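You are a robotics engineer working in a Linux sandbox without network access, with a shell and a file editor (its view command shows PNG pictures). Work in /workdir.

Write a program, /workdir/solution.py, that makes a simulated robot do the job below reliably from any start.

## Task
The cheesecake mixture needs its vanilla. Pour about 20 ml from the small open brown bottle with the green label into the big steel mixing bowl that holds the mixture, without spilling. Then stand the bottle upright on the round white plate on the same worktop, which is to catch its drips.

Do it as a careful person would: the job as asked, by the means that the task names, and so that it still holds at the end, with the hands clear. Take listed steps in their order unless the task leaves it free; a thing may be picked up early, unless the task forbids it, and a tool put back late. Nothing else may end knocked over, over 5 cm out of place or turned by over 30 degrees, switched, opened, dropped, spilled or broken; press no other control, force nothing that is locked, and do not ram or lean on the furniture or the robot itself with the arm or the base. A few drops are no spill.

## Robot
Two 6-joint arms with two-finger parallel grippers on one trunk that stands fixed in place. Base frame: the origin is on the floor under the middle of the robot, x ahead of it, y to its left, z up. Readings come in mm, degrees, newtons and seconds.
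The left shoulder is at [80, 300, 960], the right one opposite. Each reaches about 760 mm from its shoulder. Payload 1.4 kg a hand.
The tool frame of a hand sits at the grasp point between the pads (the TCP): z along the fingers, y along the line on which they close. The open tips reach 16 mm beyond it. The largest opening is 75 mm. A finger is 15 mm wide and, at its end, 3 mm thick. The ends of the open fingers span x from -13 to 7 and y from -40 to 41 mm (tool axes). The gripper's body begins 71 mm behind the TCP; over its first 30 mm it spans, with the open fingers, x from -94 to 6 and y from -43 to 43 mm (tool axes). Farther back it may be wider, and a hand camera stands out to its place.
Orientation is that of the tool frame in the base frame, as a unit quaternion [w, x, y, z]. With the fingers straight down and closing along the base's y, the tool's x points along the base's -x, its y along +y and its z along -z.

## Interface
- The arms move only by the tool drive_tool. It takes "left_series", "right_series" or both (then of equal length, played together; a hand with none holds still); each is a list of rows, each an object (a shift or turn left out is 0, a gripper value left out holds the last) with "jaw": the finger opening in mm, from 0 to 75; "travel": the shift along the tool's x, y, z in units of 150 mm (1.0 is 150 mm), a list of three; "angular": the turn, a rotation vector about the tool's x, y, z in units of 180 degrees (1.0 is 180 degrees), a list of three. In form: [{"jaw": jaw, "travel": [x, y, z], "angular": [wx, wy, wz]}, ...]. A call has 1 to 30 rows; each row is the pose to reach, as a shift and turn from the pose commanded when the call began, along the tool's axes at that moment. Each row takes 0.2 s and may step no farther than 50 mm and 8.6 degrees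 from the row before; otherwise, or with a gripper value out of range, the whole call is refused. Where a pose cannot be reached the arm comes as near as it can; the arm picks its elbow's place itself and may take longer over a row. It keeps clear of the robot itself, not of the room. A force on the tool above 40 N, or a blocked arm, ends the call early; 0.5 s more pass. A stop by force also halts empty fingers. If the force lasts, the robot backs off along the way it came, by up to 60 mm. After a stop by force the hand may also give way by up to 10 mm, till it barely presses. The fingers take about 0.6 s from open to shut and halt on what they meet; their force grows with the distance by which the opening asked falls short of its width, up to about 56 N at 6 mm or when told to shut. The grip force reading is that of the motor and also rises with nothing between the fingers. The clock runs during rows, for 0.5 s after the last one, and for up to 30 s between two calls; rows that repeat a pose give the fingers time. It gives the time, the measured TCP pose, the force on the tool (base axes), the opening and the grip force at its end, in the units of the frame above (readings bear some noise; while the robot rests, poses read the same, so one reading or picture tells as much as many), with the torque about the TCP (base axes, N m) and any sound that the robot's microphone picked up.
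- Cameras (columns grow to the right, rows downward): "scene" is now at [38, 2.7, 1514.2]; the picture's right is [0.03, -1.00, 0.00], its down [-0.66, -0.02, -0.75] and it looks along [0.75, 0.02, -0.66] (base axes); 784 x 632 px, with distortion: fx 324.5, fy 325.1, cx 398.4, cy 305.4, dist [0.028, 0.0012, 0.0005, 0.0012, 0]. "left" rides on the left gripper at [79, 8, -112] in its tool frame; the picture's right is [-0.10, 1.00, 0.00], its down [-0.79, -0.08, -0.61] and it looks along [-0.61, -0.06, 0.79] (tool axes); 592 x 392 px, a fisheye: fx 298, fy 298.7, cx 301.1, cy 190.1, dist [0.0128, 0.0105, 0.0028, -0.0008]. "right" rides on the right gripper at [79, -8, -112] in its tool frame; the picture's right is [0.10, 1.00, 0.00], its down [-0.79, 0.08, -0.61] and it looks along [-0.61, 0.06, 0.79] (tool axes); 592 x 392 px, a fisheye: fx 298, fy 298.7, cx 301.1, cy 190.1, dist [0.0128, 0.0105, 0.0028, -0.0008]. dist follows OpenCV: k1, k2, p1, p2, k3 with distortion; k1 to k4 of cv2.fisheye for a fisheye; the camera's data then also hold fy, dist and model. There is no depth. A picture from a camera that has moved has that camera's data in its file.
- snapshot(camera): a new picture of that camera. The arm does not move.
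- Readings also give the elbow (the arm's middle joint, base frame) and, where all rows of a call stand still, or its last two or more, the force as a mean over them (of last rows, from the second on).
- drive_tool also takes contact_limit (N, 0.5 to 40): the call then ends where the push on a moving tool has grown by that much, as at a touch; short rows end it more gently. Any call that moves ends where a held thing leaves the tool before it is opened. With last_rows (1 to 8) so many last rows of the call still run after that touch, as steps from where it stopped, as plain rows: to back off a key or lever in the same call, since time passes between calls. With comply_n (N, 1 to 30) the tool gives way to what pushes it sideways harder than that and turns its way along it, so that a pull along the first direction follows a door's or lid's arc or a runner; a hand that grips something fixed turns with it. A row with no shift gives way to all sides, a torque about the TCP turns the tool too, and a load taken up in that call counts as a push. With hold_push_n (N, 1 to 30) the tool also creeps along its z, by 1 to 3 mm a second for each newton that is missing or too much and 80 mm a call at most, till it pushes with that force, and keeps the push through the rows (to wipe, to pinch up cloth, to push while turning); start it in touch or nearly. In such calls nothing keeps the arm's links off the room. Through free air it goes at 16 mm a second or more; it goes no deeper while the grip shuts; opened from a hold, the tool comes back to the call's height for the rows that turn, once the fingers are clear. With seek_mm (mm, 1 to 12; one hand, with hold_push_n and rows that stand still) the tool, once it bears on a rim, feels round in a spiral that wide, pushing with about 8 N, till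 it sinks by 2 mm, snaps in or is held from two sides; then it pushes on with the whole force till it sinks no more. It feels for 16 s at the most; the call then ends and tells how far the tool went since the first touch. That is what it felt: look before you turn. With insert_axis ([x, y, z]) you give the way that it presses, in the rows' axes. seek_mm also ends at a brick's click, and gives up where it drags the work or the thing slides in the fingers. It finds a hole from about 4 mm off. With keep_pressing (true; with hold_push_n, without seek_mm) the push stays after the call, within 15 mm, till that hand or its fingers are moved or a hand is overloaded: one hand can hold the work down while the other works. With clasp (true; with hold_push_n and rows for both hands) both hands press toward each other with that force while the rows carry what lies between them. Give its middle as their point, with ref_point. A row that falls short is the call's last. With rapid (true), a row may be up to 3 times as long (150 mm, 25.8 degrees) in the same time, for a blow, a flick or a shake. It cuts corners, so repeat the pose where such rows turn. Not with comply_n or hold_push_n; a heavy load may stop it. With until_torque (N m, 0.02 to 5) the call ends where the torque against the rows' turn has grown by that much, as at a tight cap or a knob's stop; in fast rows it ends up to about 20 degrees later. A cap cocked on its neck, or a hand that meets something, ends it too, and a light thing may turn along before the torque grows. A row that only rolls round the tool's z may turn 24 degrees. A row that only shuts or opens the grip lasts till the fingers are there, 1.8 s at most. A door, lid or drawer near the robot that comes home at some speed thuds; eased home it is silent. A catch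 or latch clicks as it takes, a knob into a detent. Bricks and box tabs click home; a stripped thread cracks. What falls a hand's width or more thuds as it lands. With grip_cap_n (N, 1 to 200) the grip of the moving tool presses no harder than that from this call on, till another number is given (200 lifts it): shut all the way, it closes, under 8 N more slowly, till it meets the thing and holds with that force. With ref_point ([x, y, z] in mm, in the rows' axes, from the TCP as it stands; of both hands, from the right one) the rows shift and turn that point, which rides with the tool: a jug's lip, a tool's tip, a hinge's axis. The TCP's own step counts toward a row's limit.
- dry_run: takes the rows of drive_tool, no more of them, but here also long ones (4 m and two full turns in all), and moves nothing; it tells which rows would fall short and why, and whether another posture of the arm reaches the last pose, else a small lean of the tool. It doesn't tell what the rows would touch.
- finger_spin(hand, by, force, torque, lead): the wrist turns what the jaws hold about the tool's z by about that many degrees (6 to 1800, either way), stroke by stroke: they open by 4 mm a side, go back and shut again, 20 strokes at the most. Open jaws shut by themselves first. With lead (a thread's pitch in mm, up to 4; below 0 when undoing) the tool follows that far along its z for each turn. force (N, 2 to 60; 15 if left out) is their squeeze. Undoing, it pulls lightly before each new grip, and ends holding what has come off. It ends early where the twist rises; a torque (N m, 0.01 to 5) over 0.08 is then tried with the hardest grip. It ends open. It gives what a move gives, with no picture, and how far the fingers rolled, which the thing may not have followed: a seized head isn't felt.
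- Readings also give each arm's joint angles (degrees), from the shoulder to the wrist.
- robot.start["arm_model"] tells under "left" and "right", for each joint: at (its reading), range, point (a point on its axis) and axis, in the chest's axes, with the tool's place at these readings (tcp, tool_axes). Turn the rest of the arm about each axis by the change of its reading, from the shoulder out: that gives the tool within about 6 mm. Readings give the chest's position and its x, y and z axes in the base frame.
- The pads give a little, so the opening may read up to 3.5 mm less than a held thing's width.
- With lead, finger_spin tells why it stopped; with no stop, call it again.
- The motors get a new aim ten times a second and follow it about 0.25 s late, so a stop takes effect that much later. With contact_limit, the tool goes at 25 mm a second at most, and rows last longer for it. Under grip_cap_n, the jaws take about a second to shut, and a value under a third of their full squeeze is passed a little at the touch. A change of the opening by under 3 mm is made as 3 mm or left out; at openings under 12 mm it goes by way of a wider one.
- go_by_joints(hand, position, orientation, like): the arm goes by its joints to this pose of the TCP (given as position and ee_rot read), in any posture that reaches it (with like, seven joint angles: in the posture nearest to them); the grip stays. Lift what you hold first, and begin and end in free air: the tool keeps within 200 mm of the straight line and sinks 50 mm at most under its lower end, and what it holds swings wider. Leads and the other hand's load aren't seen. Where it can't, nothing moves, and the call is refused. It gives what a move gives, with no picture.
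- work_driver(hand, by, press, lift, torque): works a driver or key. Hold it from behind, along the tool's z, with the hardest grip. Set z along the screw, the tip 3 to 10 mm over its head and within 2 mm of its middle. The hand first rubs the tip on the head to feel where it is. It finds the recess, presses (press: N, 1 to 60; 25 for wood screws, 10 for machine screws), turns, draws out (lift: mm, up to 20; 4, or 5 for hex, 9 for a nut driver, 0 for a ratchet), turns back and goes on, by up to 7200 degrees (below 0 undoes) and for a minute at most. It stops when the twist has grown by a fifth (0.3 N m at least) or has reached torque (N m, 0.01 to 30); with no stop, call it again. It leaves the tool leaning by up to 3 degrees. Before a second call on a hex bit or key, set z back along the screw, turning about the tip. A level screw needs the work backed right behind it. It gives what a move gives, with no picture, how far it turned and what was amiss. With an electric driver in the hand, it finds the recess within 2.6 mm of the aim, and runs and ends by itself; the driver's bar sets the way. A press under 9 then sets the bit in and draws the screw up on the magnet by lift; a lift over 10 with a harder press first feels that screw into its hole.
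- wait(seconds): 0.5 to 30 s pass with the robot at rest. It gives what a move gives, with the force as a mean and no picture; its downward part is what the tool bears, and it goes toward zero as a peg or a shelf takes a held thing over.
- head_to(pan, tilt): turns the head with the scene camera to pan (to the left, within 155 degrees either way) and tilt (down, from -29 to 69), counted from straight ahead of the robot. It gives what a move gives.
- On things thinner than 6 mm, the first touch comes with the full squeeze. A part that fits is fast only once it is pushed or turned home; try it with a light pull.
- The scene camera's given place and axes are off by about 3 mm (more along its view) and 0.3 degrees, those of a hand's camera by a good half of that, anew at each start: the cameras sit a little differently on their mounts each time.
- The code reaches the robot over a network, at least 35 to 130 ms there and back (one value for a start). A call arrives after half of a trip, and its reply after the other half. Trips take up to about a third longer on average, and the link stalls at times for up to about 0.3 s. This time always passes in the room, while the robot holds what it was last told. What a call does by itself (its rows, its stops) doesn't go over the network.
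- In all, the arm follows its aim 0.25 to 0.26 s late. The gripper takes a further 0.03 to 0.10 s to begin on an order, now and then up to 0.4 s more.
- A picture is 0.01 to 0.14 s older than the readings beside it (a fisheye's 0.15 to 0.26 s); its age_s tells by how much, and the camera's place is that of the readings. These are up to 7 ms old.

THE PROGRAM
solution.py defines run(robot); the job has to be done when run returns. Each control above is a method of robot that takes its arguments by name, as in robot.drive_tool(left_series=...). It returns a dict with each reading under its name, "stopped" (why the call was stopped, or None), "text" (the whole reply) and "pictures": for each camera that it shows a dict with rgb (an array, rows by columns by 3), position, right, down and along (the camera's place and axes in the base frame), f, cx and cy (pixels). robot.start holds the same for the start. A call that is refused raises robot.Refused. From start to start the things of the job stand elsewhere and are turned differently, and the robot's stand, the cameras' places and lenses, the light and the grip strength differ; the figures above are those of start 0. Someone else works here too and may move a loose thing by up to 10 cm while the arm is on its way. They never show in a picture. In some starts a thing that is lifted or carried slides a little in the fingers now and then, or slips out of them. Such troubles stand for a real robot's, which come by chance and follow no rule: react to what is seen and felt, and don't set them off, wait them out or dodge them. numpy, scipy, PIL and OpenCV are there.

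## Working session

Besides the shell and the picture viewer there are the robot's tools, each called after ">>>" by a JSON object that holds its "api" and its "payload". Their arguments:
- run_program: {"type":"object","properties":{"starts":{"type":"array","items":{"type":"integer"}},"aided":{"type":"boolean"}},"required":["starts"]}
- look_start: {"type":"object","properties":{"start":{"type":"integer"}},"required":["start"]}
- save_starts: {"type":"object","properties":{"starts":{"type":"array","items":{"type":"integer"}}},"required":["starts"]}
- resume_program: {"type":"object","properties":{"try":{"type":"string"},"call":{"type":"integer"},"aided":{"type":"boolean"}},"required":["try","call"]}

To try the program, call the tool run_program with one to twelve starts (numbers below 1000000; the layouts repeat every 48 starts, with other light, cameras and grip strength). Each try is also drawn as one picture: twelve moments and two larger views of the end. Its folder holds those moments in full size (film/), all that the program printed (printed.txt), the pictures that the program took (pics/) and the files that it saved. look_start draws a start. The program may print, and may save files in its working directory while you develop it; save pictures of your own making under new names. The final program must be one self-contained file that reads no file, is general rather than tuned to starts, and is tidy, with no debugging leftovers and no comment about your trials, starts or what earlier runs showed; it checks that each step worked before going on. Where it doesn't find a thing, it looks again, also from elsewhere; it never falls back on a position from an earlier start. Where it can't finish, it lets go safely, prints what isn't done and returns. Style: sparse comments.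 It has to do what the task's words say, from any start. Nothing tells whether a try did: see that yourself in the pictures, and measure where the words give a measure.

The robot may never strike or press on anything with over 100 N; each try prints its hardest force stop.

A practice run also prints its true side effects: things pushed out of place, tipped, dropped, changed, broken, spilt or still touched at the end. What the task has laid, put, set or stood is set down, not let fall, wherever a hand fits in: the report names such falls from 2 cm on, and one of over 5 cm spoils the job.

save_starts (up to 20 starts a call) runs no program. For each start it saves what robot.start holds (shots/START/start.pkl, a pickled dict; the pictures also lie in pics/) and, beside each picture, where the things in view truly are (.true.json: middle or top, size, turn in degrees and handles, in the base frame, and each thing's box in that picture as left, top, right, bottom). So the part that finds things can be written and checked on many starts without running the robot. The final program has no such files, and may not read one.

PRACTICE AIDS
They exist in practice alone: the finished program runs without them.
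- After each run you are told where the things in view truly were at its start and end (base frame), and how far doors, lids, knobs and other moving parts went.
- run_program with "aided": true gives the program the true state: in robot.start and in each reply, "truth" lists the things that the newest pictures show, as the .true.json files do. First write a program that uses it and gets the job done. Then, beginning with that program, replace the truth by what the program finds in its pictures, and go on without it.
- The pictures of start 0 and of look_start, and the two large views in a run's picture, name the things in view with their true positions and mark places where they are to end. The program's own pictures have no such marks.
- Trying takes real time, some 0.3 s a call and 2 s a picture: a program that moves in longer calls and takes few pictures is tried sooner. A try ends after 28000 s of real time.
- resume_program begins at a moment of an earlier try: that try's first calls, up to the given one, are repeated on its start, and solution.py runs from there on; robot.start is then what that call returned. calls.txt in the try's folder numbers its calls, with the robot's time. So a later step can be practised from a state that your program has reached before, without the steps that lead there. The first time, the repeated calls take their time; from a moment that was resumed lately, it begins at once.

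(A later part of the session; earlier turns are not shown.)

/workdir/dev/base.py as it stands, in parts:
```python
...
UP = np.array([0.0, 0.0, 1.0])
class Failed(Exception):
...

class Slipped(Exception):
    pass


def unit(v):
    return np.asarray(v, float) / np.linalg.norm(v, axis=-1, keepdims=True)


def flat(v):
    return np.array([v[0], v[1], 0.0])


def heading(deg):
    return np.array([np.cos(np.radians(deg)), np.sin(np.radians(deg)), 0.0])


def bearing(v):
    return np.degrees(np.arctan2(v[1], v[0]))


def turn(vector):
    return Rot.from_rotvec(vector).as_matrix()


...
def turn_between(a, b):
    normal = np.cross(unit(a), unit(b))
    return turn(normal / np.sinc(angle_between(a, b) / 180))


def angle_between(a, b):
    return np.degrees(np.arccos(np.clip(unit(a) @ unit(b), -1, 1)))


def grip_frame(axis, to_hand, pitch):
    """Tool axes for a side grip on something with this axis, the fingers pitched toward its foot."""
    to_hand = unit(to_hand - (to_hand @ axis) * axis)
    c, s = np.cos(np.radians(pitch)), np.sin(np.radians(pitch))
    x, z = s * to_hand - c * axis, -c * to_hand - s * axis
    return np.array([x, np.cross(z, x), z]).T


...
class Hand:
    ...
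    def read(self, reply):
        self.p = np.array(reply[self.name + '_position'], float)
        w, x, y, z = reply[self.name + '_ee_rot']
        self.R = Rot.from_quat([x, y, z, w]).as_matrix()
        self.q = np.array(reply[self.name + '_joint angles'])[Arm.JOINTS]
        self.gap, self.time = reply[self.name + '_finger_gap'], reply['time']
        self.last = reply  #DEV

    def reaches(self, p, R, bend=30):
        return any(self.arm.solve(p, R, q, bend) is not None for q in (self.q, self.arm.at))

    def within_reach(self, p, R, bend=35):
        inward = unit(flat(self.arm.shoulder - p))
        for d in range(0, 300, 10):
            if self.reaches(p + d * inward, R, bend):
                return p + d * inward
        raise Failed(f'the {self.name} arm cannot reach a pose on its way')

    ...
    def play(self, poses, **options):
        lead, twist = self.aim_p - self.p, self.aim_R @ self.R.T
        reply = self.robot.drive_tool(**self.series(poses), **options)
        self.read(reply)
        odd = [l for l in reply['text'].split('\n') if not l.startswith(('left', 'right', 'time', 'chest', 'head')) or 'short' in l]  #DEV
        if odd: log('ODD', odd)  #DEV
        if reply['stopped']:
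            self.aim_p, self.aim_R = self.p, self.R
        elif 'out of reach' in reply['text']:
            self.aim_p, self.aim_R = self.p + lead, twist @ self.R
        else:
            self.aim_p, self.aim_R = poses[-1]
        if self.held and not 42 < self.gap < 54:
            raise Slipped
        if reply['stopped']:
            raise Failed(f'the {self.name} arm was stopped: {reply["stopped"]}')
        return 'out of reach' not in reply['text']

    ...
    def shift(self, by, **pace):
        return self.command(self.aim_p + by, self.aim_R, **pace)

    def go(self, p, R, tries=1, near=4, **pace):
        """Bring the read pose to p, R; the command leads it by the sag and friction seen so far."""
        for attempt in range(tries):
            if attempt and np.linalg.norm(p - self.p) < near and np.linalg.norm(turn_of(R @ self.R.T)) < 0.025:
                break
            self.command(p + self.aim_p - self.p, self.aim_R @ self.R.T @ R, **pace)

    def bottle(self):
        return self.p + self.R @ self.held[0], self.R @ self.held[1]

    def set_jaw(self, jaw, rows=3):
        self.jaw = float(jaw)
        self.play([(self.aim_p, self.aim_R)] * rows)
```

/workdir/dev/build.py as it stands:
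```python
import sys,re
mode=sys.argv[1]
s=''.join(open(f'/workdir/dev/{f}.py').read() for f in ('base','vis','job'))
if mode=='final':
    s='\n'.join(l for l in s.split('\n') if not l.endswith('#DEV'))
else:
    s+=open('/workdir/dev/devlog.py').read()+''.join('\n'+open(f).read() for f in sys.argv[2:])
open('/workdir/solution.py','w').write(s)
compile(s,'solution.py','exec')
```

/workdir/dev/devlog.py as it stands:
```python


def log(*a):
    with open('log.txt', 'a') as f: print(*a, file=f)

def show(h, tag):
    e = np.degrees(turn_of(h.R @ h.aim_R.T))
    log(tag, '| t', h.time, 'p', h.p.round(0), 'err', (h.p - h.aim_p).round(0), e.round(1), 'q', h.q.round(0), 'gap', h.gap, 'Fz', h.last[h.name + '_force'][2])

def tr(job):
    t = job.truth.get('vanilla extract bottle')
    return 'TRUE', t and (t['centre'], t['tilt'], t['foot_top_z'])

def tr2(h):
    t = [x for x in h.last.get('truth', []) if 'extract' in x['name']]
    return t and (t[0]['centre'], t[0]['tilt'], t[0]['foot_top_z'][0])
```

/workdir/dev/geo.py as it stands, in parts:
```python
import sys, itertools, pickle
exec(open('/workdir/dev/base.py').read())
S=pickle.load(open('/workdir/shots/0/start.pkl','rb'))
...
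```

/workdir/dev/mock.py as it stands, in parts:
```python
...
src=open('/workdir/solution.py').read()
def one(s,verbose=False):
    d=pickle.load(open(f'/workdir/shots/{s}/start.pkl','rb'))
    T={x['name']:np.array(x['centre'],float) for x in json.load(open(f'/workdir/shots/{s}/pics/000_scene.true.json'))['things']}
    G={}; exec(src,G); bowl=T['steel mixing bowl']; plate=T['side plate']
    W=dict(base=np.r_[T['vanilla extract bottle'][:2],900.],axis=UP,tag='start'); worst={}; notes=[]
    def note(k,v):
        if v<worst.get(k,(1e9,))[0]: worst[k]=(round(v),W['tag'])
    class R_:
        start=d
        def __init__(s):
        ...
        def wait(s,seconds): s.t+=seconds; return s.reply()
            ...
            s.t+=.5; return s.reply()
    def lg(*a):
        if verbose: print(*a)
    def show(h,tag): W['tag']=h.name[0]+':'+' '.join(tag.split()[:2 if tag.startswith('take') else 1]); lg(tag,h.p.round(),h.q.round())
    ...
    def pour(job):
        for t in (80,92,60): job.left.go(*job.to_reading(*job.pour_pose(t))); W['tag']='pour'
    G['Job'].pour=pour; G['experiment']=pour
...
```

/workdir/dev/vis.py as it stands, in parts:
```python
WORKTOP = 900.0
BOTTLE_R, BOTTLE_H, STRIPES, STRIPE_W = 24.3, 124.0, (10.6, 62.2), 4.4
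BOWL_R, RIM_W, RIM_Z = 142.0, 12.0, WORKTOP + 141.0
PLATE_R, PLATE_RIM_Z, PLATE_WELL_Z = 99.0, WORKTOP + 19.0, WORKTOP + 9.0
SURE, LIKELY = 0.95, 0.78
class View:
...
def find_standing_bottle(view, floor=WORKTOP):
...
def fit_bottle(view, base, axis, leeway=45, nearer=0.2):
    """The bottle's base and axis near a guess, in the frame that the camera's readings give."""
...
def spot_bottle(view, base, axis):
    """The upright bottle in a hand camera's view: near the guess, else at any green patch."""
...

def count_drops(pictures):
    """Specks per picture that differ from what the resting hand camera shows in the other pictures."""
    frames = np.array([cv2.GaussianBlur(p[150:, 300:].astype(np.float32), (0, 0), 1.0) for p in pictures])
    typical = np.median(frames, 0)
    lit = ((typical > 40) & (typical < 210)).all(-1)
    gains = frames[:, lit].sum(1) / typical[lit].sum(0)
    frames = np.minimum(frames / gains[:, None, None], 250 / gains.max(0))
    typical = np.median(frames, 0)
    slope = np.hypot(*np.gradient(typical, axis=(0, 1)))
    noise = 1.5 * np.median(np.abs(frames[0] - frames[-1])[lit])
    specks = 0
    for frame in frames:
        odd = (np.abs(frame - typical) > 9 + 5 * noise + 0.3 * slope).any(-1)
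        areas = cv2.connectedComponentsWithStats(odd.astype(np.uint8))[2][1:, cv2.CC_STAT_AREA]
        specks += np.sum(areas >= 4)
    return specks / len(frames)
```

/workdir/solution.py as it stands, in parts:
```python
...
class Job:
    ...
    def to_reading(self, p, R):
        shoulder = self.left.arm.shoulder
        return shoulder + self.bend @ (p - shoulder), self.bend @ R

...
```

```bash
cd /workdir && python3 - <<'E'
s=open('/workdir/dev/vis.py').read()
s=s[:s.index('def count_drops')]+'''def count_drops(pictures):
    """Specks in which pictures of a resting hand camera differ from one another."""
    frames = np.array([cv2.GaussianBlur(p['rgb'][150:, 300:].astype(np.float32), (0, 0), 1.0) for p in pictures])
    typical = np.median(frames, 0)
    lit = ((typical > 40) & (typical < 210)).all(-1)
    gains = frames[:, lit].sum(1) / typical[lit].sum(0)
    frames = np.minimum(frames / gains[:, None, None], 250 / gains.max(0))
    typical = np.median(frames, 0)
    low, high = cv2.erode(typical, None), cv2.dilate(typical, None)
    specks = 0
    peaks = []  #DEV
    for frame in frames:
        excess = np.maximum(low - frame, frame - high).max(-1)
        specks += cv2.connectedComponents((excess > 36).astype(np.uint8))[0] - 1
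        n, lab = cv2.connectedComponents((excess > 15).astype(np.uint8)); peaks += [int(excess[lab == i].max()) for i in range(1, min(n, 60))]  #DEV
    log('   peaks', len(peaks), sorted(peaks)[::-1][:8])  #DEV
    return specks
'''
open('/workdir/dev/vis.py','w').write(s)
s=open('/workdir/dev/base.py').read()
s=s.replace("class Slipped(Exception):\n    pass\n","class Lost(Exception):\n    pass\n").replace("raise Slipped","raise Lost('the bottle slipped from the fingers')")
open('/workdir/dev/base.py','w').write(s)
E
cat > dev/job.py <<'E'
POUR_BEARING, LIP_OFFSET, POUR_Z = 110.0, np.array([-35.0, -62.0, 0.0]), RIM_Z + 105.0
DOSE_TILT = 3.3
HEAD_POSES = [(0, 42), (15, 48), (-15, 48), (0, 32)]


class Job:
    def __init__(self, robot):
        self.robot = robot
        # The pouring grip is flat and shallow, so that the lower finger stays out of the stream.
        self.left = Hand(robot, 'left', pitch=21.5, height=62, short=7)
        self.right = Hand(robot, 'right', pitch=26, height=58, short=3)
        self.poured, self.free_spot = False, None

    def picture(self, camera):
        reply = self.robot.snapshot(camera=camera)
        self.truth = {t['name']: t for t in reply.get('truth', [])}  #DEV
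        return reply['pictures'][camera]

    def view(self, camera):
        return View(self.picture(camera))

    def locate(self, finder, least, name, view):
        for pose in [None] + HEAD_POSES:
            if pose:
                self.robot.head_to(pan=pose[0], tilt=pose[1])
                view = self.view('scene')
            place, score = finder(view)
            log('locate', name, pose, None if place is None else place.round(), round(score, 2))  #DEV
            if score > least:
                return place
        raise Failed(f'the {name} was not found')

    def survey(self):
        view = self.view('scene')
        self.bowl = self.locate(find_bowl, 0.6, 'bowl', view)
        self.plate = self.locate(find_plate, 0.38, 'plate', view)
        spot = self.locate(find_standing_bottle, 0.5, 'bottle', view)
        if np.linalg.norm(flat(spot - self.plate)) < PLATE_R:
            spot = self.locate(lambda v: find_standing_bottle(v, PLATE_WELL_Z), 0.5, 'bottle', view)
        return spot

    def approach_direction(self, hand, spot):
        straight = bearing(spot - hand.arm.shoulder)
        to_bowl = flat(self.bowl - spot)
        if np.linalg.norm(to_bowl) < BOWL_R + 110:
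            straight += np.clip(bearing(to_bowl) - straight, -25, 25)
        return heading(straight)

    def serves(self, hand, spot, above):
        ahead = self.approach_direction(hand, spot)
        return hand.reaches(spot + (hand.height + above) * UP - hand.short * ahead, grip_frame(UP, -ahead, hand.pitch))

    def take(self, hand, spot):
        ahead, base, axis = self.approach_direction(hand, spot), spot, UP
        stages = [(135, 105, 48), (100, 40, 30), (60, 10, hand.pitch), (hand.short, 0, hand.pitch)]
        stage = 0
        for _ in range(14):
            back, above, pitch = stages[stage]
            R = grip_frame(axis, -ahead, pitch)
            p = base + (hand.height + above) * axis - back * ahead
            if stage == 0:
                p = hand.within_reach(p, R)
            hand.go(p, R, mm=30 if stage < 2 else 14)
            seen, seen_axis, score = spot_bottle(self.view(hand.name), base, axis)
            show(hand, f'take {stage} seen {(seen - base).round(1)} {np.degrees(seen_axis[:2]).round(1)} {score:.2f}')  #DEV
            if score < LIKELY or np.linalg.norm(flat(seen - spot)) > 45:
                raise Lost('the bottle is no longer where it stood')
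            base, axis = seen, seen_axis
            miss = grip_frame(axis, -ahead, 0).T @ (base + hand.height * axis - hand.short * ahead - hand.p)
            slant = angle_between(hand.R[:, 2], -axis) - (90 - hand.pitch)
            if stage < 3:
                stage += 1
            elif np.all(np.abs(miss) < [4, 5, 3]) and abs(slant) < 2:
                break
        else:
            raise Lost('the fingers could not be lined up with the bottle')
        log('miss', miss.round(1), round(slant, 1))  #DEV
        hand.set_jaw(0)
        show(hand, f'shut {hand.last[hand.name + "_finger_force"]}')  #DEV
        if not 42 < hand.gap < 54:
            raise Lost('the fingers missed the bottle')
        hand.held = hand.R.T @ (base - hand.p), hand.R.T @ axis
        self.check_hold(hand)
        base, hand.vertical = hand.bottle()
        hand.offset = np.clip(base - spot, [-12, -12, -20], [12, 12, 45])
        hand.roll_error = turn_between(hand.held[1], hand.R.T @ UP)
        log('offset', hand.offset.round(), 'vertical', np.degrees(hand.vertical[:2]).round(1))  #DEV

    def check_hold(self, hand):
        base, axis, score = fit_bottle(self.view(hand.name), *hand.bottle(), 24, 0.08)
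        if score > LIKELY:
            hand.held = hand.R.T @ (base - hand.p), hand.R.T @ axis
        log('hold', round(score, 2), 'h', (-hand.held[0] @ hand.held[1]).round(1), 'pitch', np.degrees(np.arcsin(-hand.held[1][2])).round(1), 'lip', (hand.held[0] + BOTTLE_H * hand.held[1]).round(1), 'read', (hand.bottle()[0] + 62 * hand.bottle()[1]).round(), tr(self))  #DEV
        return score > LIKELY

    def lift(self, hand):
        p, R = hand.p, hand.R
        hand.shift(50 * UP + 8 * unit(flat(R[:, 2])), mm=12)
        hand.go(hand.within_reach(p + 55 * UP, R, 25), R, mm=15)
        show(hand, 'lift')  #DEV
        self.check_hold(hand)

    def let_go(self, hand):
        hand.held = None
        if hand.jaw < 75:
            hand.set_jaw(75)
        back = -unit(flat(hand.R[:, 2]))
        hand.shift(45 * back + 14 * UP, mm=15)
        show(hand, 'backed')  #DEV
        if np.linalg.norm(flat(hand.p - hand.arm.shoulder)) > 380 and hand.p[2] < WORKTOP + 150:
            R = grip_frame(UP, back, 48)
            hand.go(hand.within_reach(hand.p + 85 * back + 95 * UP, R), R)
        hand.go(*hand.rest)

    def pour_pose(self, tilt, raised, back=0.0, z=POUR_Z):
        """The left hand's pose with the lip over the bowl or so far short of it, the wrist raised by an angle."""
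        hand, toward, t, e = self.left, heading(POUR_BEARING), np.radians(tilt), np.radians(raised)
        axis, top = UP * np.cos(t) + toward * np.sin(t), UP * np.sin(t) - toward * np.cos(t)
        base, held_axis = hand.held
        R = grip_frame(axis, heading(POUR_BEARING + 90) * np.cos(e) + top * np.sin(e), hand.pitch)
        R = turn_between(R @ hand.roll_error @ held_axis, axis) @ R
        lip = self.bowl + LIP_OFFSET + flat(hand.offset) - back * toward
        p = lip - R @ (base + BOTTLE_H * held_axis)
        return np.r_[p[:2], z + 1.4 * hand.offset[2]], R

    def tilt(self):
        return angle_between(self.left.R @ self.left.roll_error @ self.left.held[1], UP)

    def carry_to_bowl(self):
        hand = self.left
        self.raised = next((e for e in (22, 18, 14, 10, 5) if hand.reaches(*self.pour_pose(68, e), 47)), 0)
        away = flat(hand.p - self.bowl)
        self.way = [(hand.p + max(0, BOWL_R + 100 - np.linalg.norm(away)) * unit(away) + 15 * UP, hand.R)]
        for p, R in [self.pour_pose(25, -20, 150, RIM_Z + 50), self.pour_pose(55, self.raised / 2, 70)]:
            self.way.append((hand.within_reach(p, R), R))
        for pose in self.way:
            hand.go(*pose, mm=22, deg=5)
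            show(hand, 'way')  #DEV
        self.check_hold(hand)
        hand.go(*self.pour_pose(68, self.raised), 3, 6, mm=15, deg=3)
        show(hand, f'over {self.raised} tilt {self.tilt():.1f}')  #DEV
        self.check_hold(hand)  #DEV
        self.view('scene')  #DEV

    def tip(self, by, pace=3):
        """Turn the bottle about its lip and let the arm settle."""
        hand = self.left
        lip = hand.aim_p + hand.aim_R @ (hand.held[0] + BOTTLE_H * hand.held[1])
        n = int(np.ceil(abs(by) / pace))
        turns = [turn(heading(POUR_BEARING + 90) * np.radians(by) * min(k / n, 1)) for k in range(1, n + 3)]
        if not hand.play([(lip + Q @ (hand.aim_p - lip), Q @ hand.aim_R) for Q in turns]):
            raise Failed('the bottle cannot be tilted far enough')
        log(f'tip {by:.2f} -> {self.tilt():.2f} read {angle_between(hand.bottle()[1], UP):.2f} t {hand.time}', tr2(hand))  #DEV

    def drops(self):
        pictures = [self.picture('left') for _ in range(3)]
        for _ in range(6):
            if np.ptp([p['position'] for p in pictures[-4:]], axis=0).max() < 0.35:
                break
            pictures.append(self.picture('left'))
        count = count_drops(pictures[-3:])
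        log('  drops', count, 'of', len(pictures))  #DEV
        return count

    def pour(self):
        self.tip(73 - self.tilt())
        while True:
            count = self.drops()
            if count == 1:
                count += self.drops()
            if count > 1:
                break
            if self.tilt() > 100:
                raise Failed('nothing was seen to run from the bottle')
            self.tip(1.0 if self.tilt() < 77 else 0.5)
        self.poured = True
        goal = self.tilt() + DOSE_TILT
        log('ONSET', round(self.tilt(), 2), count)  #DEV
        for _ in range(7):
            if goal - self.tilt() < 0.12:
                break
            self.tip(min(1.2, goal - self.tilt()))
            self.drops()
        for _ in range(8):
            self.left.read(self.robot.wait(seconds=1.5))
            if self.drops() < 2:
                break
        log('END', round(self.tilt(), 2), 'goal', round(goal, 2), self.left.time)  #DEV
        self.tip(66 - self.tilt(), 5)
        self.robot.wait(seconds=2)

    def carry_back(self):
        for pose in self.way[::-1]:
            self.left.go(*pose, mm=22, deg=5)
            show(self.left, 'back')  #DEV

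    def plate_spot(self, hand):
        inward = unit(flat(hand.arm.shoulder - self.plate))
        return next((s for s in (self.plate + d * inward for d in (0, 8, 16)) if self.serves(hand, s, 45)), None)

    def relay_spot(self):
        """A place for both hands, at or near the one where the bottle stood."""
        ways = [unit(flat(thing - self.free_spot)) for thing in (self.plate, self.bowl)]
        for spot in (self.free_spot + d * way for d in range(0, 200, 15) for way in ways):
            if np.linalg.norm(flat(spot - self.plate)) > PLATE_R + 50 \
                    and np.linalg.norm(flat(spot - self.bowl)) > BOWL_R + 45 \
                    and self.serves(self.left, spot, 45) and self.serves(self.right, spot, 45):
                return spot
        raise Failed('there is no place that both hands reach')

    def standing_pose(self, hand, spot, above):
        """The pose that holds the bottle upright so far over a spot."""
        ahead = self.approach_direction(hand, spot)
        upright = unit(hand.vertical + 0.02 * ahead)
        R = grip_frame(upright, -ahead, hand.pitch)
        R = turn_between(R @ hand.held[1], upright) @ R
        return spot + hand.offset + above * UP - R @ hand.held[0], R

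    def set_down(self, hand, spot):
        p, R = self.standing_pose(hand, spot, 55)
        hand.go(hand.within_reach(p, R, 25), R, mm=22, deg=5)
        show(hand, 'hover')  #DEV
        self.check_hold(hand)
        self.view('scene')  #DEV
        top = hand.p[2]
        hand.go(*self.standing_pose(hand, spot, 25), mm=12, deg=3)
        heights = [hand.p[2]] * 2
        for _ in range(24):
            hand.shift(-5 * UP)
            heights.append(hand.p[2])
            borne = hand.p[2] - hand.aim_p[2]
            log(f'down {hand.bottle()[0][2] - hand.offset[2] - spot[2]:.1f} borne {borne:.1f}', tr2(hand))  #DEV
            if borne > 25 or (borne > 1 and heights[-3] - heights[-1] < 4 and top - heights[-1] > 25 and len(heights) > 3):
                return
        raise Failed('the bottle met no support')

    def move_bottle(self, spot):
        wanted = self.left if not self.poured or self.plate_spot(self.right) is None else self.right
        other = self.right if wanted is self.left else self.left
        hand = wanted if self.serves(wanted, spot, 15) else other
        if not self.serves(hand, spot, 0):
            raise Failed('the bottle is out of reach')
        self.working = hand
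        self.take(hand, spot)
        if self.free_spot is None:
            self.free_spot = spot
        self.lift(hand)
        if not self.poured and hand is self.left:
            self.carry_to_bowl()
            self.pour()
            self.carry_back()
            after_pour(self)  #DEV
        goal = self.plate_spot(hand) if self.poured else None
        self.set_down(hand, self.relay_spot() if goal is None else goal)

    def run(self):
        for hand in (self.left, self.right):
            hand.go(*hand.rest)
        for _ in range(10):
            spot = self.survey()
            if self.poured and np.linalg.norm(flat(spot - self.plate)) < 45:
                return
            try:
                self.move_bottle(spot)
            except Lost as trouble:
                print(f'{trouble}; looking again')
                show(self.working, f'LOST {trouble}')  #DEV
            self.let_go(self.working)
        raise Failed('the bottle kept getting away')


def run(robot):
    try:  #DEV
        Job(robot).run()
    except Failed as e: print('FAILED', e); log('FAILED', e)  #DEV
    except Stop: pass  #DEV
E
cat >> dev/devlog.py <<'E'

class Stop(Exception):
    pass

def after_pour(job):
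    pass

def dump(job):
    hand = job.left
    R = grip_frame(unit(heading(60) - 0.4 * UP), heading(150), 21)
    p = np.array([job.bowl[0] - 90, job.bowl[1] - 300, 1010.])
    hand.go(p + 30 * UP, hand.R); hand.go(p, R, deg=8)
    job.robot.wait(seconds=25)
    log('dumped', tr2(hand), hand.p.round())
    raise Stop
E
cat > dev/x_dump.py <<'E'
after_pour = dump
E
cat > dev/x_fill.py <<'E'
Job.carry_to_bowl = dump
E
python3 - <<'E'
s=open('/workdir/dev/mock.py').read()
s=s.replace("job.left.go(*job.to_reading(*job.pour_pose(t))); W['tag']='pour'","job.left.go(*job.pour_pose(t,job.raised)); W['tag']='pour%d'%job.raised; job.poured=True; ES.append(job.raised)")
s=s.replace("def one(s,","ES=[]\ndef one(s,").replace("    def lg(*a):\n        if verbose:","    def lg(*a):\n        if verbose and a[0]!='ODD':")
s+="from collections import Counter; print(Counter(ES))\n"
open('/workdir/dev/mock.py','w').write(s)
E
python3 dev/build.py dev && python3 dev/mock.py
```

```text
0 end 0.0 {'beat': (22, 'pour14')} []
3 end 0.0 {'mix': (-4, 'start'), 'top': (-81, 'l:hover')} []
5 end 0.0 {'mix': (-4, 'start')} []
8 end 0.0 {'mix': (-4, 'start'), 'top': (12, 'l:hover')} []
9 end 0.0 {'beat': (24, 'pour18'), 'top': (-2, 'l:hover')} []
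10 end 0.0 {'top': (7, 'l:hover')} []
12 end 0.0 {'beat': (22, 'pour14')} []
18 end 0.0 {'beat': (22, 'pour14')} []
19 end 0.0 {'beat': (22, 'pour14')} []
23 end 0.0 {'beat': (22, 'pour14')} []
24 end 0.0 {'mix': (-5, 'start')} []
25 end 0.0 {'mix': (-4, 'start')} []
27 end 0.0 {'beat': (22, 'pour14')} []
31 end 0.0 {'rim': (23, 'l:shut')} []
32 end 0.0 {'top': (19, 'l:hover')} []
33 end 0.0 {'beat': (21, 'pour14')} []
39 end 0.0 {'beat': (24, 'pour18')} []
41 end 0.0 {'mix': (-4, 'start')} []
42 end 0.0 {'elbow': (29, 'r:lift')} []
43 end 0.0 {'beat': (24, 'pour18'), 'top': (-60, 'l:hover')} []
Counter({18: 72, 22: 51, 14: 21})
```

```bash
cd /workdir && cat dev/base.py
```

```text
import numpy as np
import cv2
from scipy.spatial.transform import Rotation as Rot

UP = np.array([0.0, 0.0, 1.0])


class Failed(Exception):
    pass


class Lost(Exception):
    pass


def unit(v):
    return np.asarray(v, float) / np.linalg.norm(v, axis=-1, keepdims=True)


def flat(v):
    return np.array([v[0], v[1], 0.0])


def heading(deg):
    return np.array([np.cos(np.radians(deg)), np.sin(np.radians(deg)), 0.0])


def bearing(v):
    return np.degrees(np.arctan2(v[1], v[0]))


def turn(vector):
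    return Rot.from_rotvec(vector).as_matrix()


def turn_of(R):
    return Rot.from_matrix(R).as_rotvec()


def turn_between(a, b):
    normal = np.cross(unit(a), unit(b))
    return turn(normal / np.sinc(angle_between(a, b) / 180))


def angle_between(a, b):
    return np.degrees(np.arccos(np.clip(unit(a) @ unit(b), -1, 1)))


def grip_frame(axis, to_hand, pitch):
    """Tool axes for a side grip on something with this axis, the fingers pitched toward its foot."""
    to_hand = unit(to_hand - (to_hand @ axis) * axis)
    c, s = np.cos(np.radians(pitch)), np.sin(np.radians(pitch))
    x, z = s * to_hand - c * axis, -c * to_hand - s * axis
    return np.array([x, np.cross(z, x), z]).T


class Arm:
    JOINTS = [0, 1, 3, 4, 5, 6]

    def __init__(self, start, name):
        m, j = start['arm_model'][name], self.JOINTS
        chest, axes = np.array(start['chest position']), np.array(start['chest axes'])
        self.at, self.range = np.array(m['at'])[j], np.array(m['range'])[j]
        self.points = np.array(m['point'])[j] @ axes + chest
        self.axes = unit(np.array(m['axis'])[j] @ axes)
        self.tcp = np.array(m['tcp']) @ axes + chest
        self.R = Rot.from_matrix((np.array(m['tool_axes']) @ axes).T).as_matrix()
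        self.shoulder = np.r_[self.points[0, :2], self.points[1, 2]]

    def forward(self, q):
        R, t, points, axes = np.eye(3), np.zeros(3), [], []
        for p, a, angle in zip(self.points, self.axes, np.radians(q - self.at)):
            points.append(R @ p + t)
            axes.append(R @ a)
            step = cv2.Rodrigues(a * angle)[0]
            t, R = t + R @ (p - step @ p), R @ step
        return R @ self.tcp + t, R @ self.R, np.array(points), np.array(axes)

    def solve(self, p, R, q, bend):
        low, high = self.range[:, 0] + 3, self.range[:, 1] - 3
        low[2] = bend
        q = np.clip(q, low, high)
        for _ in range(30):
            at, frame, points, axes = self.forward(q)
            miss = np.r_[p - at, 200 * cv2.Rodrigues(R @ frame.T)[0].ravel()]
            if np.linalg.norm(miss) < 0.5:
                return q
            J = np.vstack([np.cross(axes, at - points).T, 200 * axes.T])
            step = np.degrees(np.linalg.solve(J.T @ J + 25 * np.eye(6), J.T @ miss))
            q = np.clip(q + step * min(1, 20 / np.abs(step).max()), low, high)
        return None


class Hand:
    def __init__(self, robot, name, pitch, height, short):
        self.robot, self.name = robot, name
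        self.pitch, self.height, self.short = pitch, height, short
        self.arm = Arm(robot.start, name)
        self.read(robot.start)
        self.aim_p, self.aim_R = self.p, self.R
        self.jaw = float(np.clip(round(self.gap), 0, 75))
        self.held = None
        ahead = unit([1, -np.sign(self.arm.shoulder[1]) * 0.15, 0])
        self.rest = flat(self.arm.shoulder) + 245 * ahead + 990 * UP, grip_frame(UP, -ahead, 66)

    def read(self, reply):
        self.p = np.array(reply[self.name + '_position'], float)
        w, x, y, z = reply[self.name + '_ee_rot']
        self.R = Rot.from_quat([x, y, z, w]).as_matrix()
        self.q = np.array(reply[self.name + '_joint angles'])[Arm.JOINTS]
        self.gap, self.time = reply[self.name + '_finger_gap'], reply['time']
        self.last = reply  #DEV

    def reaches(self, p, R, bend=30):
        return any(self.arm.solve(p, R, q, bend) is not None for q in (self.q, self.arm.at))

    def within_reach(self, p, R, bend=35):
        inward = unit(flat(self.arm.shoulder - p))
        for d in range(0, 300, 10):
            if self.reaches(p + d * inward, R, bend):
                return p + d * inward
        raise Failed(f'the {self.name} arm cannot reach a pose on its way')

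    def series(self, poses):
        rows = [{'jaw': self.jaw,
                 'travel': (self.aim_R.T @ (p - self.aim_p) / 150).tolist(),
                 'angular': (turn_of(self.aim_R.T @ R) / np.pi).tolist()} for p, R in poses]
        return {self.name + '_series': rows}

    def play(self, poses, **options):
        lead, twist = self.aim_p - self.p, self.aim_R @ self.R.T
        reply = self.robot.drive_tool(**self.series(poses), **options)
        self.read(reply)
        odd = [l for l in reply['text'].split('\n') if not l.startswith(('left', 'right', 'time', 'chest', 'head')) or 'short' in l]  #DEV
        if odd: log('ODD', odd)  #DEV
        if reply['stopped']:
            self.aim_p, self.aim_R = self.p, self.R
        elif 'out of reach' in reply['text']:
            self.aim_p, self.aim_R = self.p + lead, twist @ self.R
        else:
            self.aim_p, self.aim_R = poses[-1]
        if self.held and not 42 < self.gap < 54:
            raise Lost('the bottle slipped from the fingers')
        if reply['stopped']:
            raise Failed(f'the {self.name} arm was stopped: {reply["stopped"]}')
        return 'out of reach' not in reply['text']

    def command(self, p, R, mm=30, deg=6):
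        p0, R0 = self.aim_p, self.aim_R
        w = turn_of(R @ R0.T)
        n = int(np.ceil(max(1, np.linalg.norm(p - p0) / mm, np.degrees(np.linalg.norm(w)) / deg)))
        poses = [(p0 + (p - p0) * k / n, turn(w * k / n) @ R0) for k in range(1, n + 1)]
        return all(self.play(poses[i:i + 30]) for i in range(0, n, 30))

    def shift(self, by, **pace):
        return self.command(self.aim_p + by, self.aim_R, **pace)

    def go(self, p, R, tries=1, near=4, **pace):
        """Bring the read pose to p, R; the command leads it by the sag and friction seen so far."""
        for attempt in range(tries):
            if attempt and np.linalg.norm(p - self.p) < near and np.linalg.norm(turn_of(R @ self.R.T)) < 0.025:
                break
            self.command(p + self.aim_p - self.p, self.aim_R @ self.R.T @ R, **pace)

    def bottle(self):
        return self.p + self.R @ self.held[0], self.R @ self.held[1]

    def set_jaw(self, jaw, rows=3):
        self.jaw = float(jaw)
        self.play([(self.aim_p, self.aim_R)] * rows)
```

```bash
cd /workdir && cat dev/job.py
```

```text
POUR_BEARING, LIP_OFFSET, POUR_Z = 110.0, np.array([-35.0, -62.0, 0.0]), RIM_Z + 105.0
DOSE_TILT = 3.3
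HEAD_POSES = [(0, 42), (15, 48), (-15, 48), (0, 32)]


class Job:
    def __init__(self, robot):
        self.robot = robot
        # The pouring grip is flat and shallow, so that the lower finger stays out of the stream.
        self.left = Hand(robot, 'left', pitch=21.5, height=62, short=7)
        self.right = Hand(robot, 'right', pitch=26, height=58, short=3)
        self.poured, self.free_spot = False, None

    def picture(self, camera):
        reply = self.robot.snapshot(camera=camera)
        self.truth = {t['name']: t for t in reply.get('truth', [])}  #DEV
        return reply['pictures'][camera]

    def view(self, camera):
        return View(self.picture(camera))

    def locate(self, finder, least, name, view):
        for pose in [None] + HEAD_POSES:
            if pose:
                self.robot.head_to(pan=pose[0], tilt=pose[1])
                view = self.view('scene')
            place, score = finder(view)
            log('locate', name, pose, None if place is None else place.round(), round(score, 2))  #DEV
            if score > least:
                return place
        raise Failed(f'the {name} was not found')

    def survey(self):
        view = self.view('scene')
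        self.bowl = self.locate(find_bowl, 0.6, 'bowl', view)
        self.plate = self.locate(find_plate, 0.38, 'plate', view)
        spot = self.locate(find_standing_bottle, 0.5, 'bottle', view)
        if np.linalg.norm(flat(spot - self.plate)) < PLATE_R:
            spot = self.locate(lambda v: find_standing_bottle(v, PLATE_WELL_Z), 0.5, 'bottle', view)
        return spot

    def approach_direction(self, hand, spot):
        straight = bearing(spot - hand.arm.shoulder)
        to_bowl = flat(self.bowl - spot)
        if np.linalg.norm(to_bowl) < BOWL_R + 110:
            straight += np.clip(bearing(to_bowl) - straight, -25, 25)
        return heading(straight)

    def serves(self, hand, spot, above):
        ahead = self.approach_direction(hand, spot)
        return hand.reaches(spot + (hand.height + above) * UP - hand.short * ahead, grip_frame(UP, -ahead, hand.pitch))

    def take(self, hand, spot):
        ahead, base, axis = self.approach_direction(hand, spot), spot, UP
        stages = [(135, 105, 48), (100, 40, 30), (60, 10, hand.pitch), (hand.short, 0, hand.pitch)]
        stage = 0
        for _ in range(14):
            back, above, pitch = stages[stage]
            R = grip_frame(axis, -ahead, pitch)
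            p = base + (hand.height + above) * axis - back * ahead
            if stage == 0:
                p = hand.within_reach(p, R)
            hand.go(p, R, mm=30 if stage < 2 else 14)
            seen, seen_axis, score = spot_bottle(self.view(hand.name), base, axis)
            show(hand, f'take {stage} seen {(seen - base).round(1)} {np.degrees(seen_axis[:2]).round(1)} {score:.2f}')  #DEV
            if score < LIKELY or np.linalg.norm(flat(seen - spot)) > 45:
                raise Lost('the bottle is no longer where it stood')
            base, axis = seen, seen_axis
            miss = grip_frame(axis, -ahead, 0).T @ (base + hand.height * axis - hand.short * ahead - hand.p)
            slant = angle_between(hand.R[:, 2], -axis) - (90 - hand.pitch)
            if stage < 3:
                stage += 1
            elif np.all(np.abs(miss) < [4, 5, 3]) and abs(slant) < 2:
                break
        else:
            raise Lost('the fingers could not be lined up with the bottle')
        log('miss', miss.round(1), round(slant, 1))  #DEV
        hand.set_jaw(0)
        show(hand, f'shut {hand.last[hand.name + "_finger_force"]}')  #DEV
        if not 42 < hand.gap < 54:
            raise Lost('the fingers missed the bottle')
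        hand.held = hand.R.T @ (base - hand.p), hand.R.T @ axis
        self.check_hold(hand)
        base, hand.vertical = hand.bottle()
        hand.offset = np.clip(base - spot, [-12, -12, -20], [12, 12, 45])
        hand.roll_error = turn_between(hand.held[1], hand.R.T @ UP)
        log('offset', hand.offset.round(), 'vertical', np.degrees(hand.vertical[:2]).round(1))  #DEV

    def check_hold(self, hand):
        base, axis, score = fit_bottle(self.view(hand.name), *hand.bottle(), 24, 0.08)
        if score > LIKELY:
            hand.held = hand.R.T @ (base - hand.p), hand.R.T @ axis
        log('hold', round(score, 2), 'h', (-hand.held[0] @ hand.held[1]).round(1), 'pitch', np.degrees(np.arcsin(-hand.held[1][2])).round(1), 'lip', (hand.held[0] + BOTTLE_H * hand.held[1]).round(1), 'read', (hand.bottle()[0] + 62 * hand.bottle()[1]).round(), tr(self))  #DEV
        return score > LIKELY

    def lift(self, hand):
        p, R = hand.p, hand.R
        hand.shift(50 * UP + 8 * unit(flat(R[:, 2])), mm=12)
        hand.go(hand.within_reach(p + 55 * UP, R, 25), R, mm=15)
        show(hand, 'lift')  #DEV
        self.check_hold(hand)

    def let_go(self, hand):
        hand.held = None
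        if hand.jaw < 75:
            hand.set_jaw(75)
        back = -unit(flat(hand.R[:, 2]))
        hand.shift(45 * back + 14 * UP, mm=15)
        show(hand, 'backed')  #DEV
        if np.linalg.norm(flat(hand.p - hand.arm.shoulder)) > 380 and hand.p[2] < WORKTOP + 150:
            R = grip_frame(UP, back, 48)
            hand.go(hand.within_reach(hand.p + 85 * back + 95 * UP, R), R)
        hand.go(*hand.rest)

    def pour_pose(self, tilt, raised, back=0.0, z=POUR_Z):
        """The left hand's pose with the lip over the bowl or so far short of it, the wrist raised by an angle."""
        hand, toward, t, e = self.left, heading(POUR_BEARING), np.radians(tilt), np.radians(raised)
        axis, top = UP * np.cos(t) + toward * np.sin(t), UP * np.sin(t) - toward * np.cos(t)
        base, held_axis = hand.held
        R = grip_frame(axis, heading(POUR_BEARING + 90) * np.cos(e) + top * np.sin(e), hand.pitch)
        R = turn_between(R @ hand.roll_error @ held_axis, axis) @ R
        lip = self.bowl + LIP_OFFSET + flat(hand.offset) - back * toward
        p = lip - R @ (base + BOTTLE_H * held_axis)
        return np.r_[p[:2], z + 1.4 * hand.offset[2]], R

    def tilt(self):
        return angle_between(self.left.R @ self.left.roll_error @ self.left.held[1], UP)

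    def carry_to_bowl(self):
        hand = self.left
        self.raised = next((e for e in (22, 18, 14, 10, 5) if hand.reaches(*self.pour_pose(68, e), 47)), 0)
        away = flat(hand.p - self.bowl)
        self.way = [(hand.p + max(0, BOWL_R + 100 - np.linalg.norm(away)) * unit(away) + 15 * UP, hand.R)]
        for p, R in [self.pour_pose(25, -20, 150, RIM_Z + 50), self.pour_pose(55, self.raised / 2, 70)]:
            self.way.append((hand.within_reach(p, R), R))
        for pose in self.way:
            hand.go(*pose, mm=22, deg=5)
            show(hand, 'way')  #DEV
        self.check_hold(hand)
        hand.go(*self.pour_pose(68, self.raised), 3, 6, mm=15, deg=3)
        show(hand, f'over {self.raised} tilt {self.tilt():.1f}')  #DEV
        self.check_hold(hand)  #DEV
        self.view('scene')  #DEV

    def tip(self, by, pace=3):
        """Turn the bottle about its lip and let the arm settle."""
        hand = self.left
        lip = hand.aim_p + hand.aim_R @ (hand.held[0] + BOTTLE_H * hand.held[1])
        n = int(np.ceil(abs(by) / pace))
        turns = [turn(heading(POUR_BEARING + 90) * np.radians(by) * min(k / n, 1)) for k in range(1, n + 3)]
        if not hand.play([(lip + Q @ (hand.aim_p - lip), Q @ hand.aim_R) for Q in turns]):
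            raise Failed('the bottle cannot be tilted far enough')
        log(f'tip {by:.2f} -> {self.tilt():.2f} read {angle_between(hand.bottle()[1], UP):.2f} t {hand.time}', tr2(hand))  #DEV

    def drops(self):
        pictures = [self.picture('left') for _ in range(3)]
        for _ in range(6):
            if np.ptp([p['position'] for p in pictures[-4:]], axis=0).max() < 0.35:
                break
            pictures.append(self.picture('left'))
        count = count_drops(pictures[-3:])
        log('  drops', count, 'of', len(pictures))  #DEV
        return count

    def pour(self):
        self.tip(73 - self.tilt())
        while True:
            count = self.drops()
            if count == 1:
                count += self.drops()
            if count > 1:
                break
            if self.tilt() > 100:
                raise Failed('nothing was seen to run from the bottle')
            self.tip(1.0 if self.tilt() < 77 else 0.5)
        self.poured = True
        goal = self.tilt() + DOSE_TILT
        log('ONSET', round(self.tilt(), 2), count)  #DEV
        for _ in range(7):
            if goal - self.tilt() < 0.12:
                break
            self.tip(min(1.2, goal - self.tilt()))
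            self.drops()
        for _ in range(8):
            self.left.read(self.robot.wait(seconds=1.5))
            if self.drops() < 2:
                break
        log('END', round(self.tilt(), 2), 'goal', round(goal, 2), self.left.time)  #DEV
        self.tip(66 - self.tilt(), 5)
        self.robot.wait(seconds=2)

    def carry_back(self):
        for pose in self.way[::-1]:
            self.left.go(*pose, mm=22, deg=5)
            show(self.left, 'back')  #DEV

    def plate_spot(self, hand):
        inward = unit(flat(hand.arm.shoulder - self.plate))
        return next((s for s in (self.plate + d * inward for d in (0, 8, 16)) if self.serves(hand, s, 45)), None)

    def relay_spot(self):
        """A place for both hands, at or near the one where the bottle stood."""
        ways = [unit(flat(thing - self.free_spot)) for thing in (self.plate, self.bowl)]
        for spot in (self.free_spot + d * way for d in range(0, 200, 15) for way in ways):
            if np.linalg.norm(flat(spot - self.plate)) > PLATE_R + 50 \
                    and np.linalg.norm(flat(spot - self.bowl)) > BOWL_R + 45 \
                    and self.serves(self.left, spot, 45) and self.serves(self.right, spot, 45):
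                return spot
        raise Failed('there is no place that both hands reach')

    def standing_pose(self, hand, spot, above):
        """The pose that holds the bottle upright so far over a spot."""
        ahead = self.approach_direction(hand, spot)
        upright = unit(hand.vertical + 0.02 * ahead)
        R = grip_frame(upright, -ahead, hand.pitch)
        R = turn_between(R @ hand.held[1], upright) @ R
        return spot + hand.offset + above * UP - R @ hand.held[0], R

    def set_down(self, hand, spot):
        p, R = self.standing_pose(hand, spot, 55)
        hand.go(hand.within_reach(p, R, 25), R, mm=22, deg=5)
        show(hand, 'hover')  #DEV
        self.check_hold(hand)
        self.view('scene')  #DEV
        top = hand.p[2]
        hand.go(*self.standing_pose(hand, spot, 25), mm=12, deg=3)
        heights = [hand.p[2]] * 2
        for _ in range(24):
            hand.shift(-5 * UP)
            heights.append(hand.p[2])
            borne = hand.p[2] - hand.aim_p[2]
            log(f'down {hand.bottle()[0][2] - hand.offset[2] - spot[2]:.1f} borne {borne:.1f}', tr2(hand))  #DEV
            if borne > 25 or (borne > 1 and heights[-3] - heights[-1] < 4 and top - heights[-1] > 25 and len(heights) > 3):
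                return
        raise Failed('the bottle met no support')

    def move_bottle(self, spot):
        wanted = self.left if not self.poured or self.plate_spot(self.right) is None else self.right
        other = self.right if wanted is self.left else self.left
        hand = wanted if self.serves(wanted, spot, 15) else other
        if not self.serves(hand, spot, 0):
            raise Failed('the bottle is out of reach')
        self.working = hand
        self.take(hand, spot)
        if self.free_spot is None:
            self.free_spot = spot
        self.lift(hand)
        if not self.poured and hand is self.left:
            self.carry_to_bowl()
            self.pour()
            self.carry_back()
            after_pour(self)  #DEV
        goal = self.plate_spot(hand) if self.poured else None
        self.set_down(hand, self.relay_spot() if goal is None else goal)

    def run(self):
        for hand in (self.left, self.right):
            hand.go(*hand.rest)
        for _ in range(10):
            spot = self.survey()
            if self.poured and np.linalg.norm(flat(spot - self.plate)) < 45:
                return
            try:
                self.move_bottle(spot)
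            except Lost as trouble:
                print(f'{trouble}; looking again')
                show(self.working, f'LOST {trouble}')  #DEV
            self.let_go(self.working)
        raise Failed('the bottle kept getting away')


def run(robot):
    try:  #DEV
        Job(robot).run()
    except Failed as e: print('FAILED', e); log('FAILED', e)  #DEV
    except Stop: pass  #DEV
```

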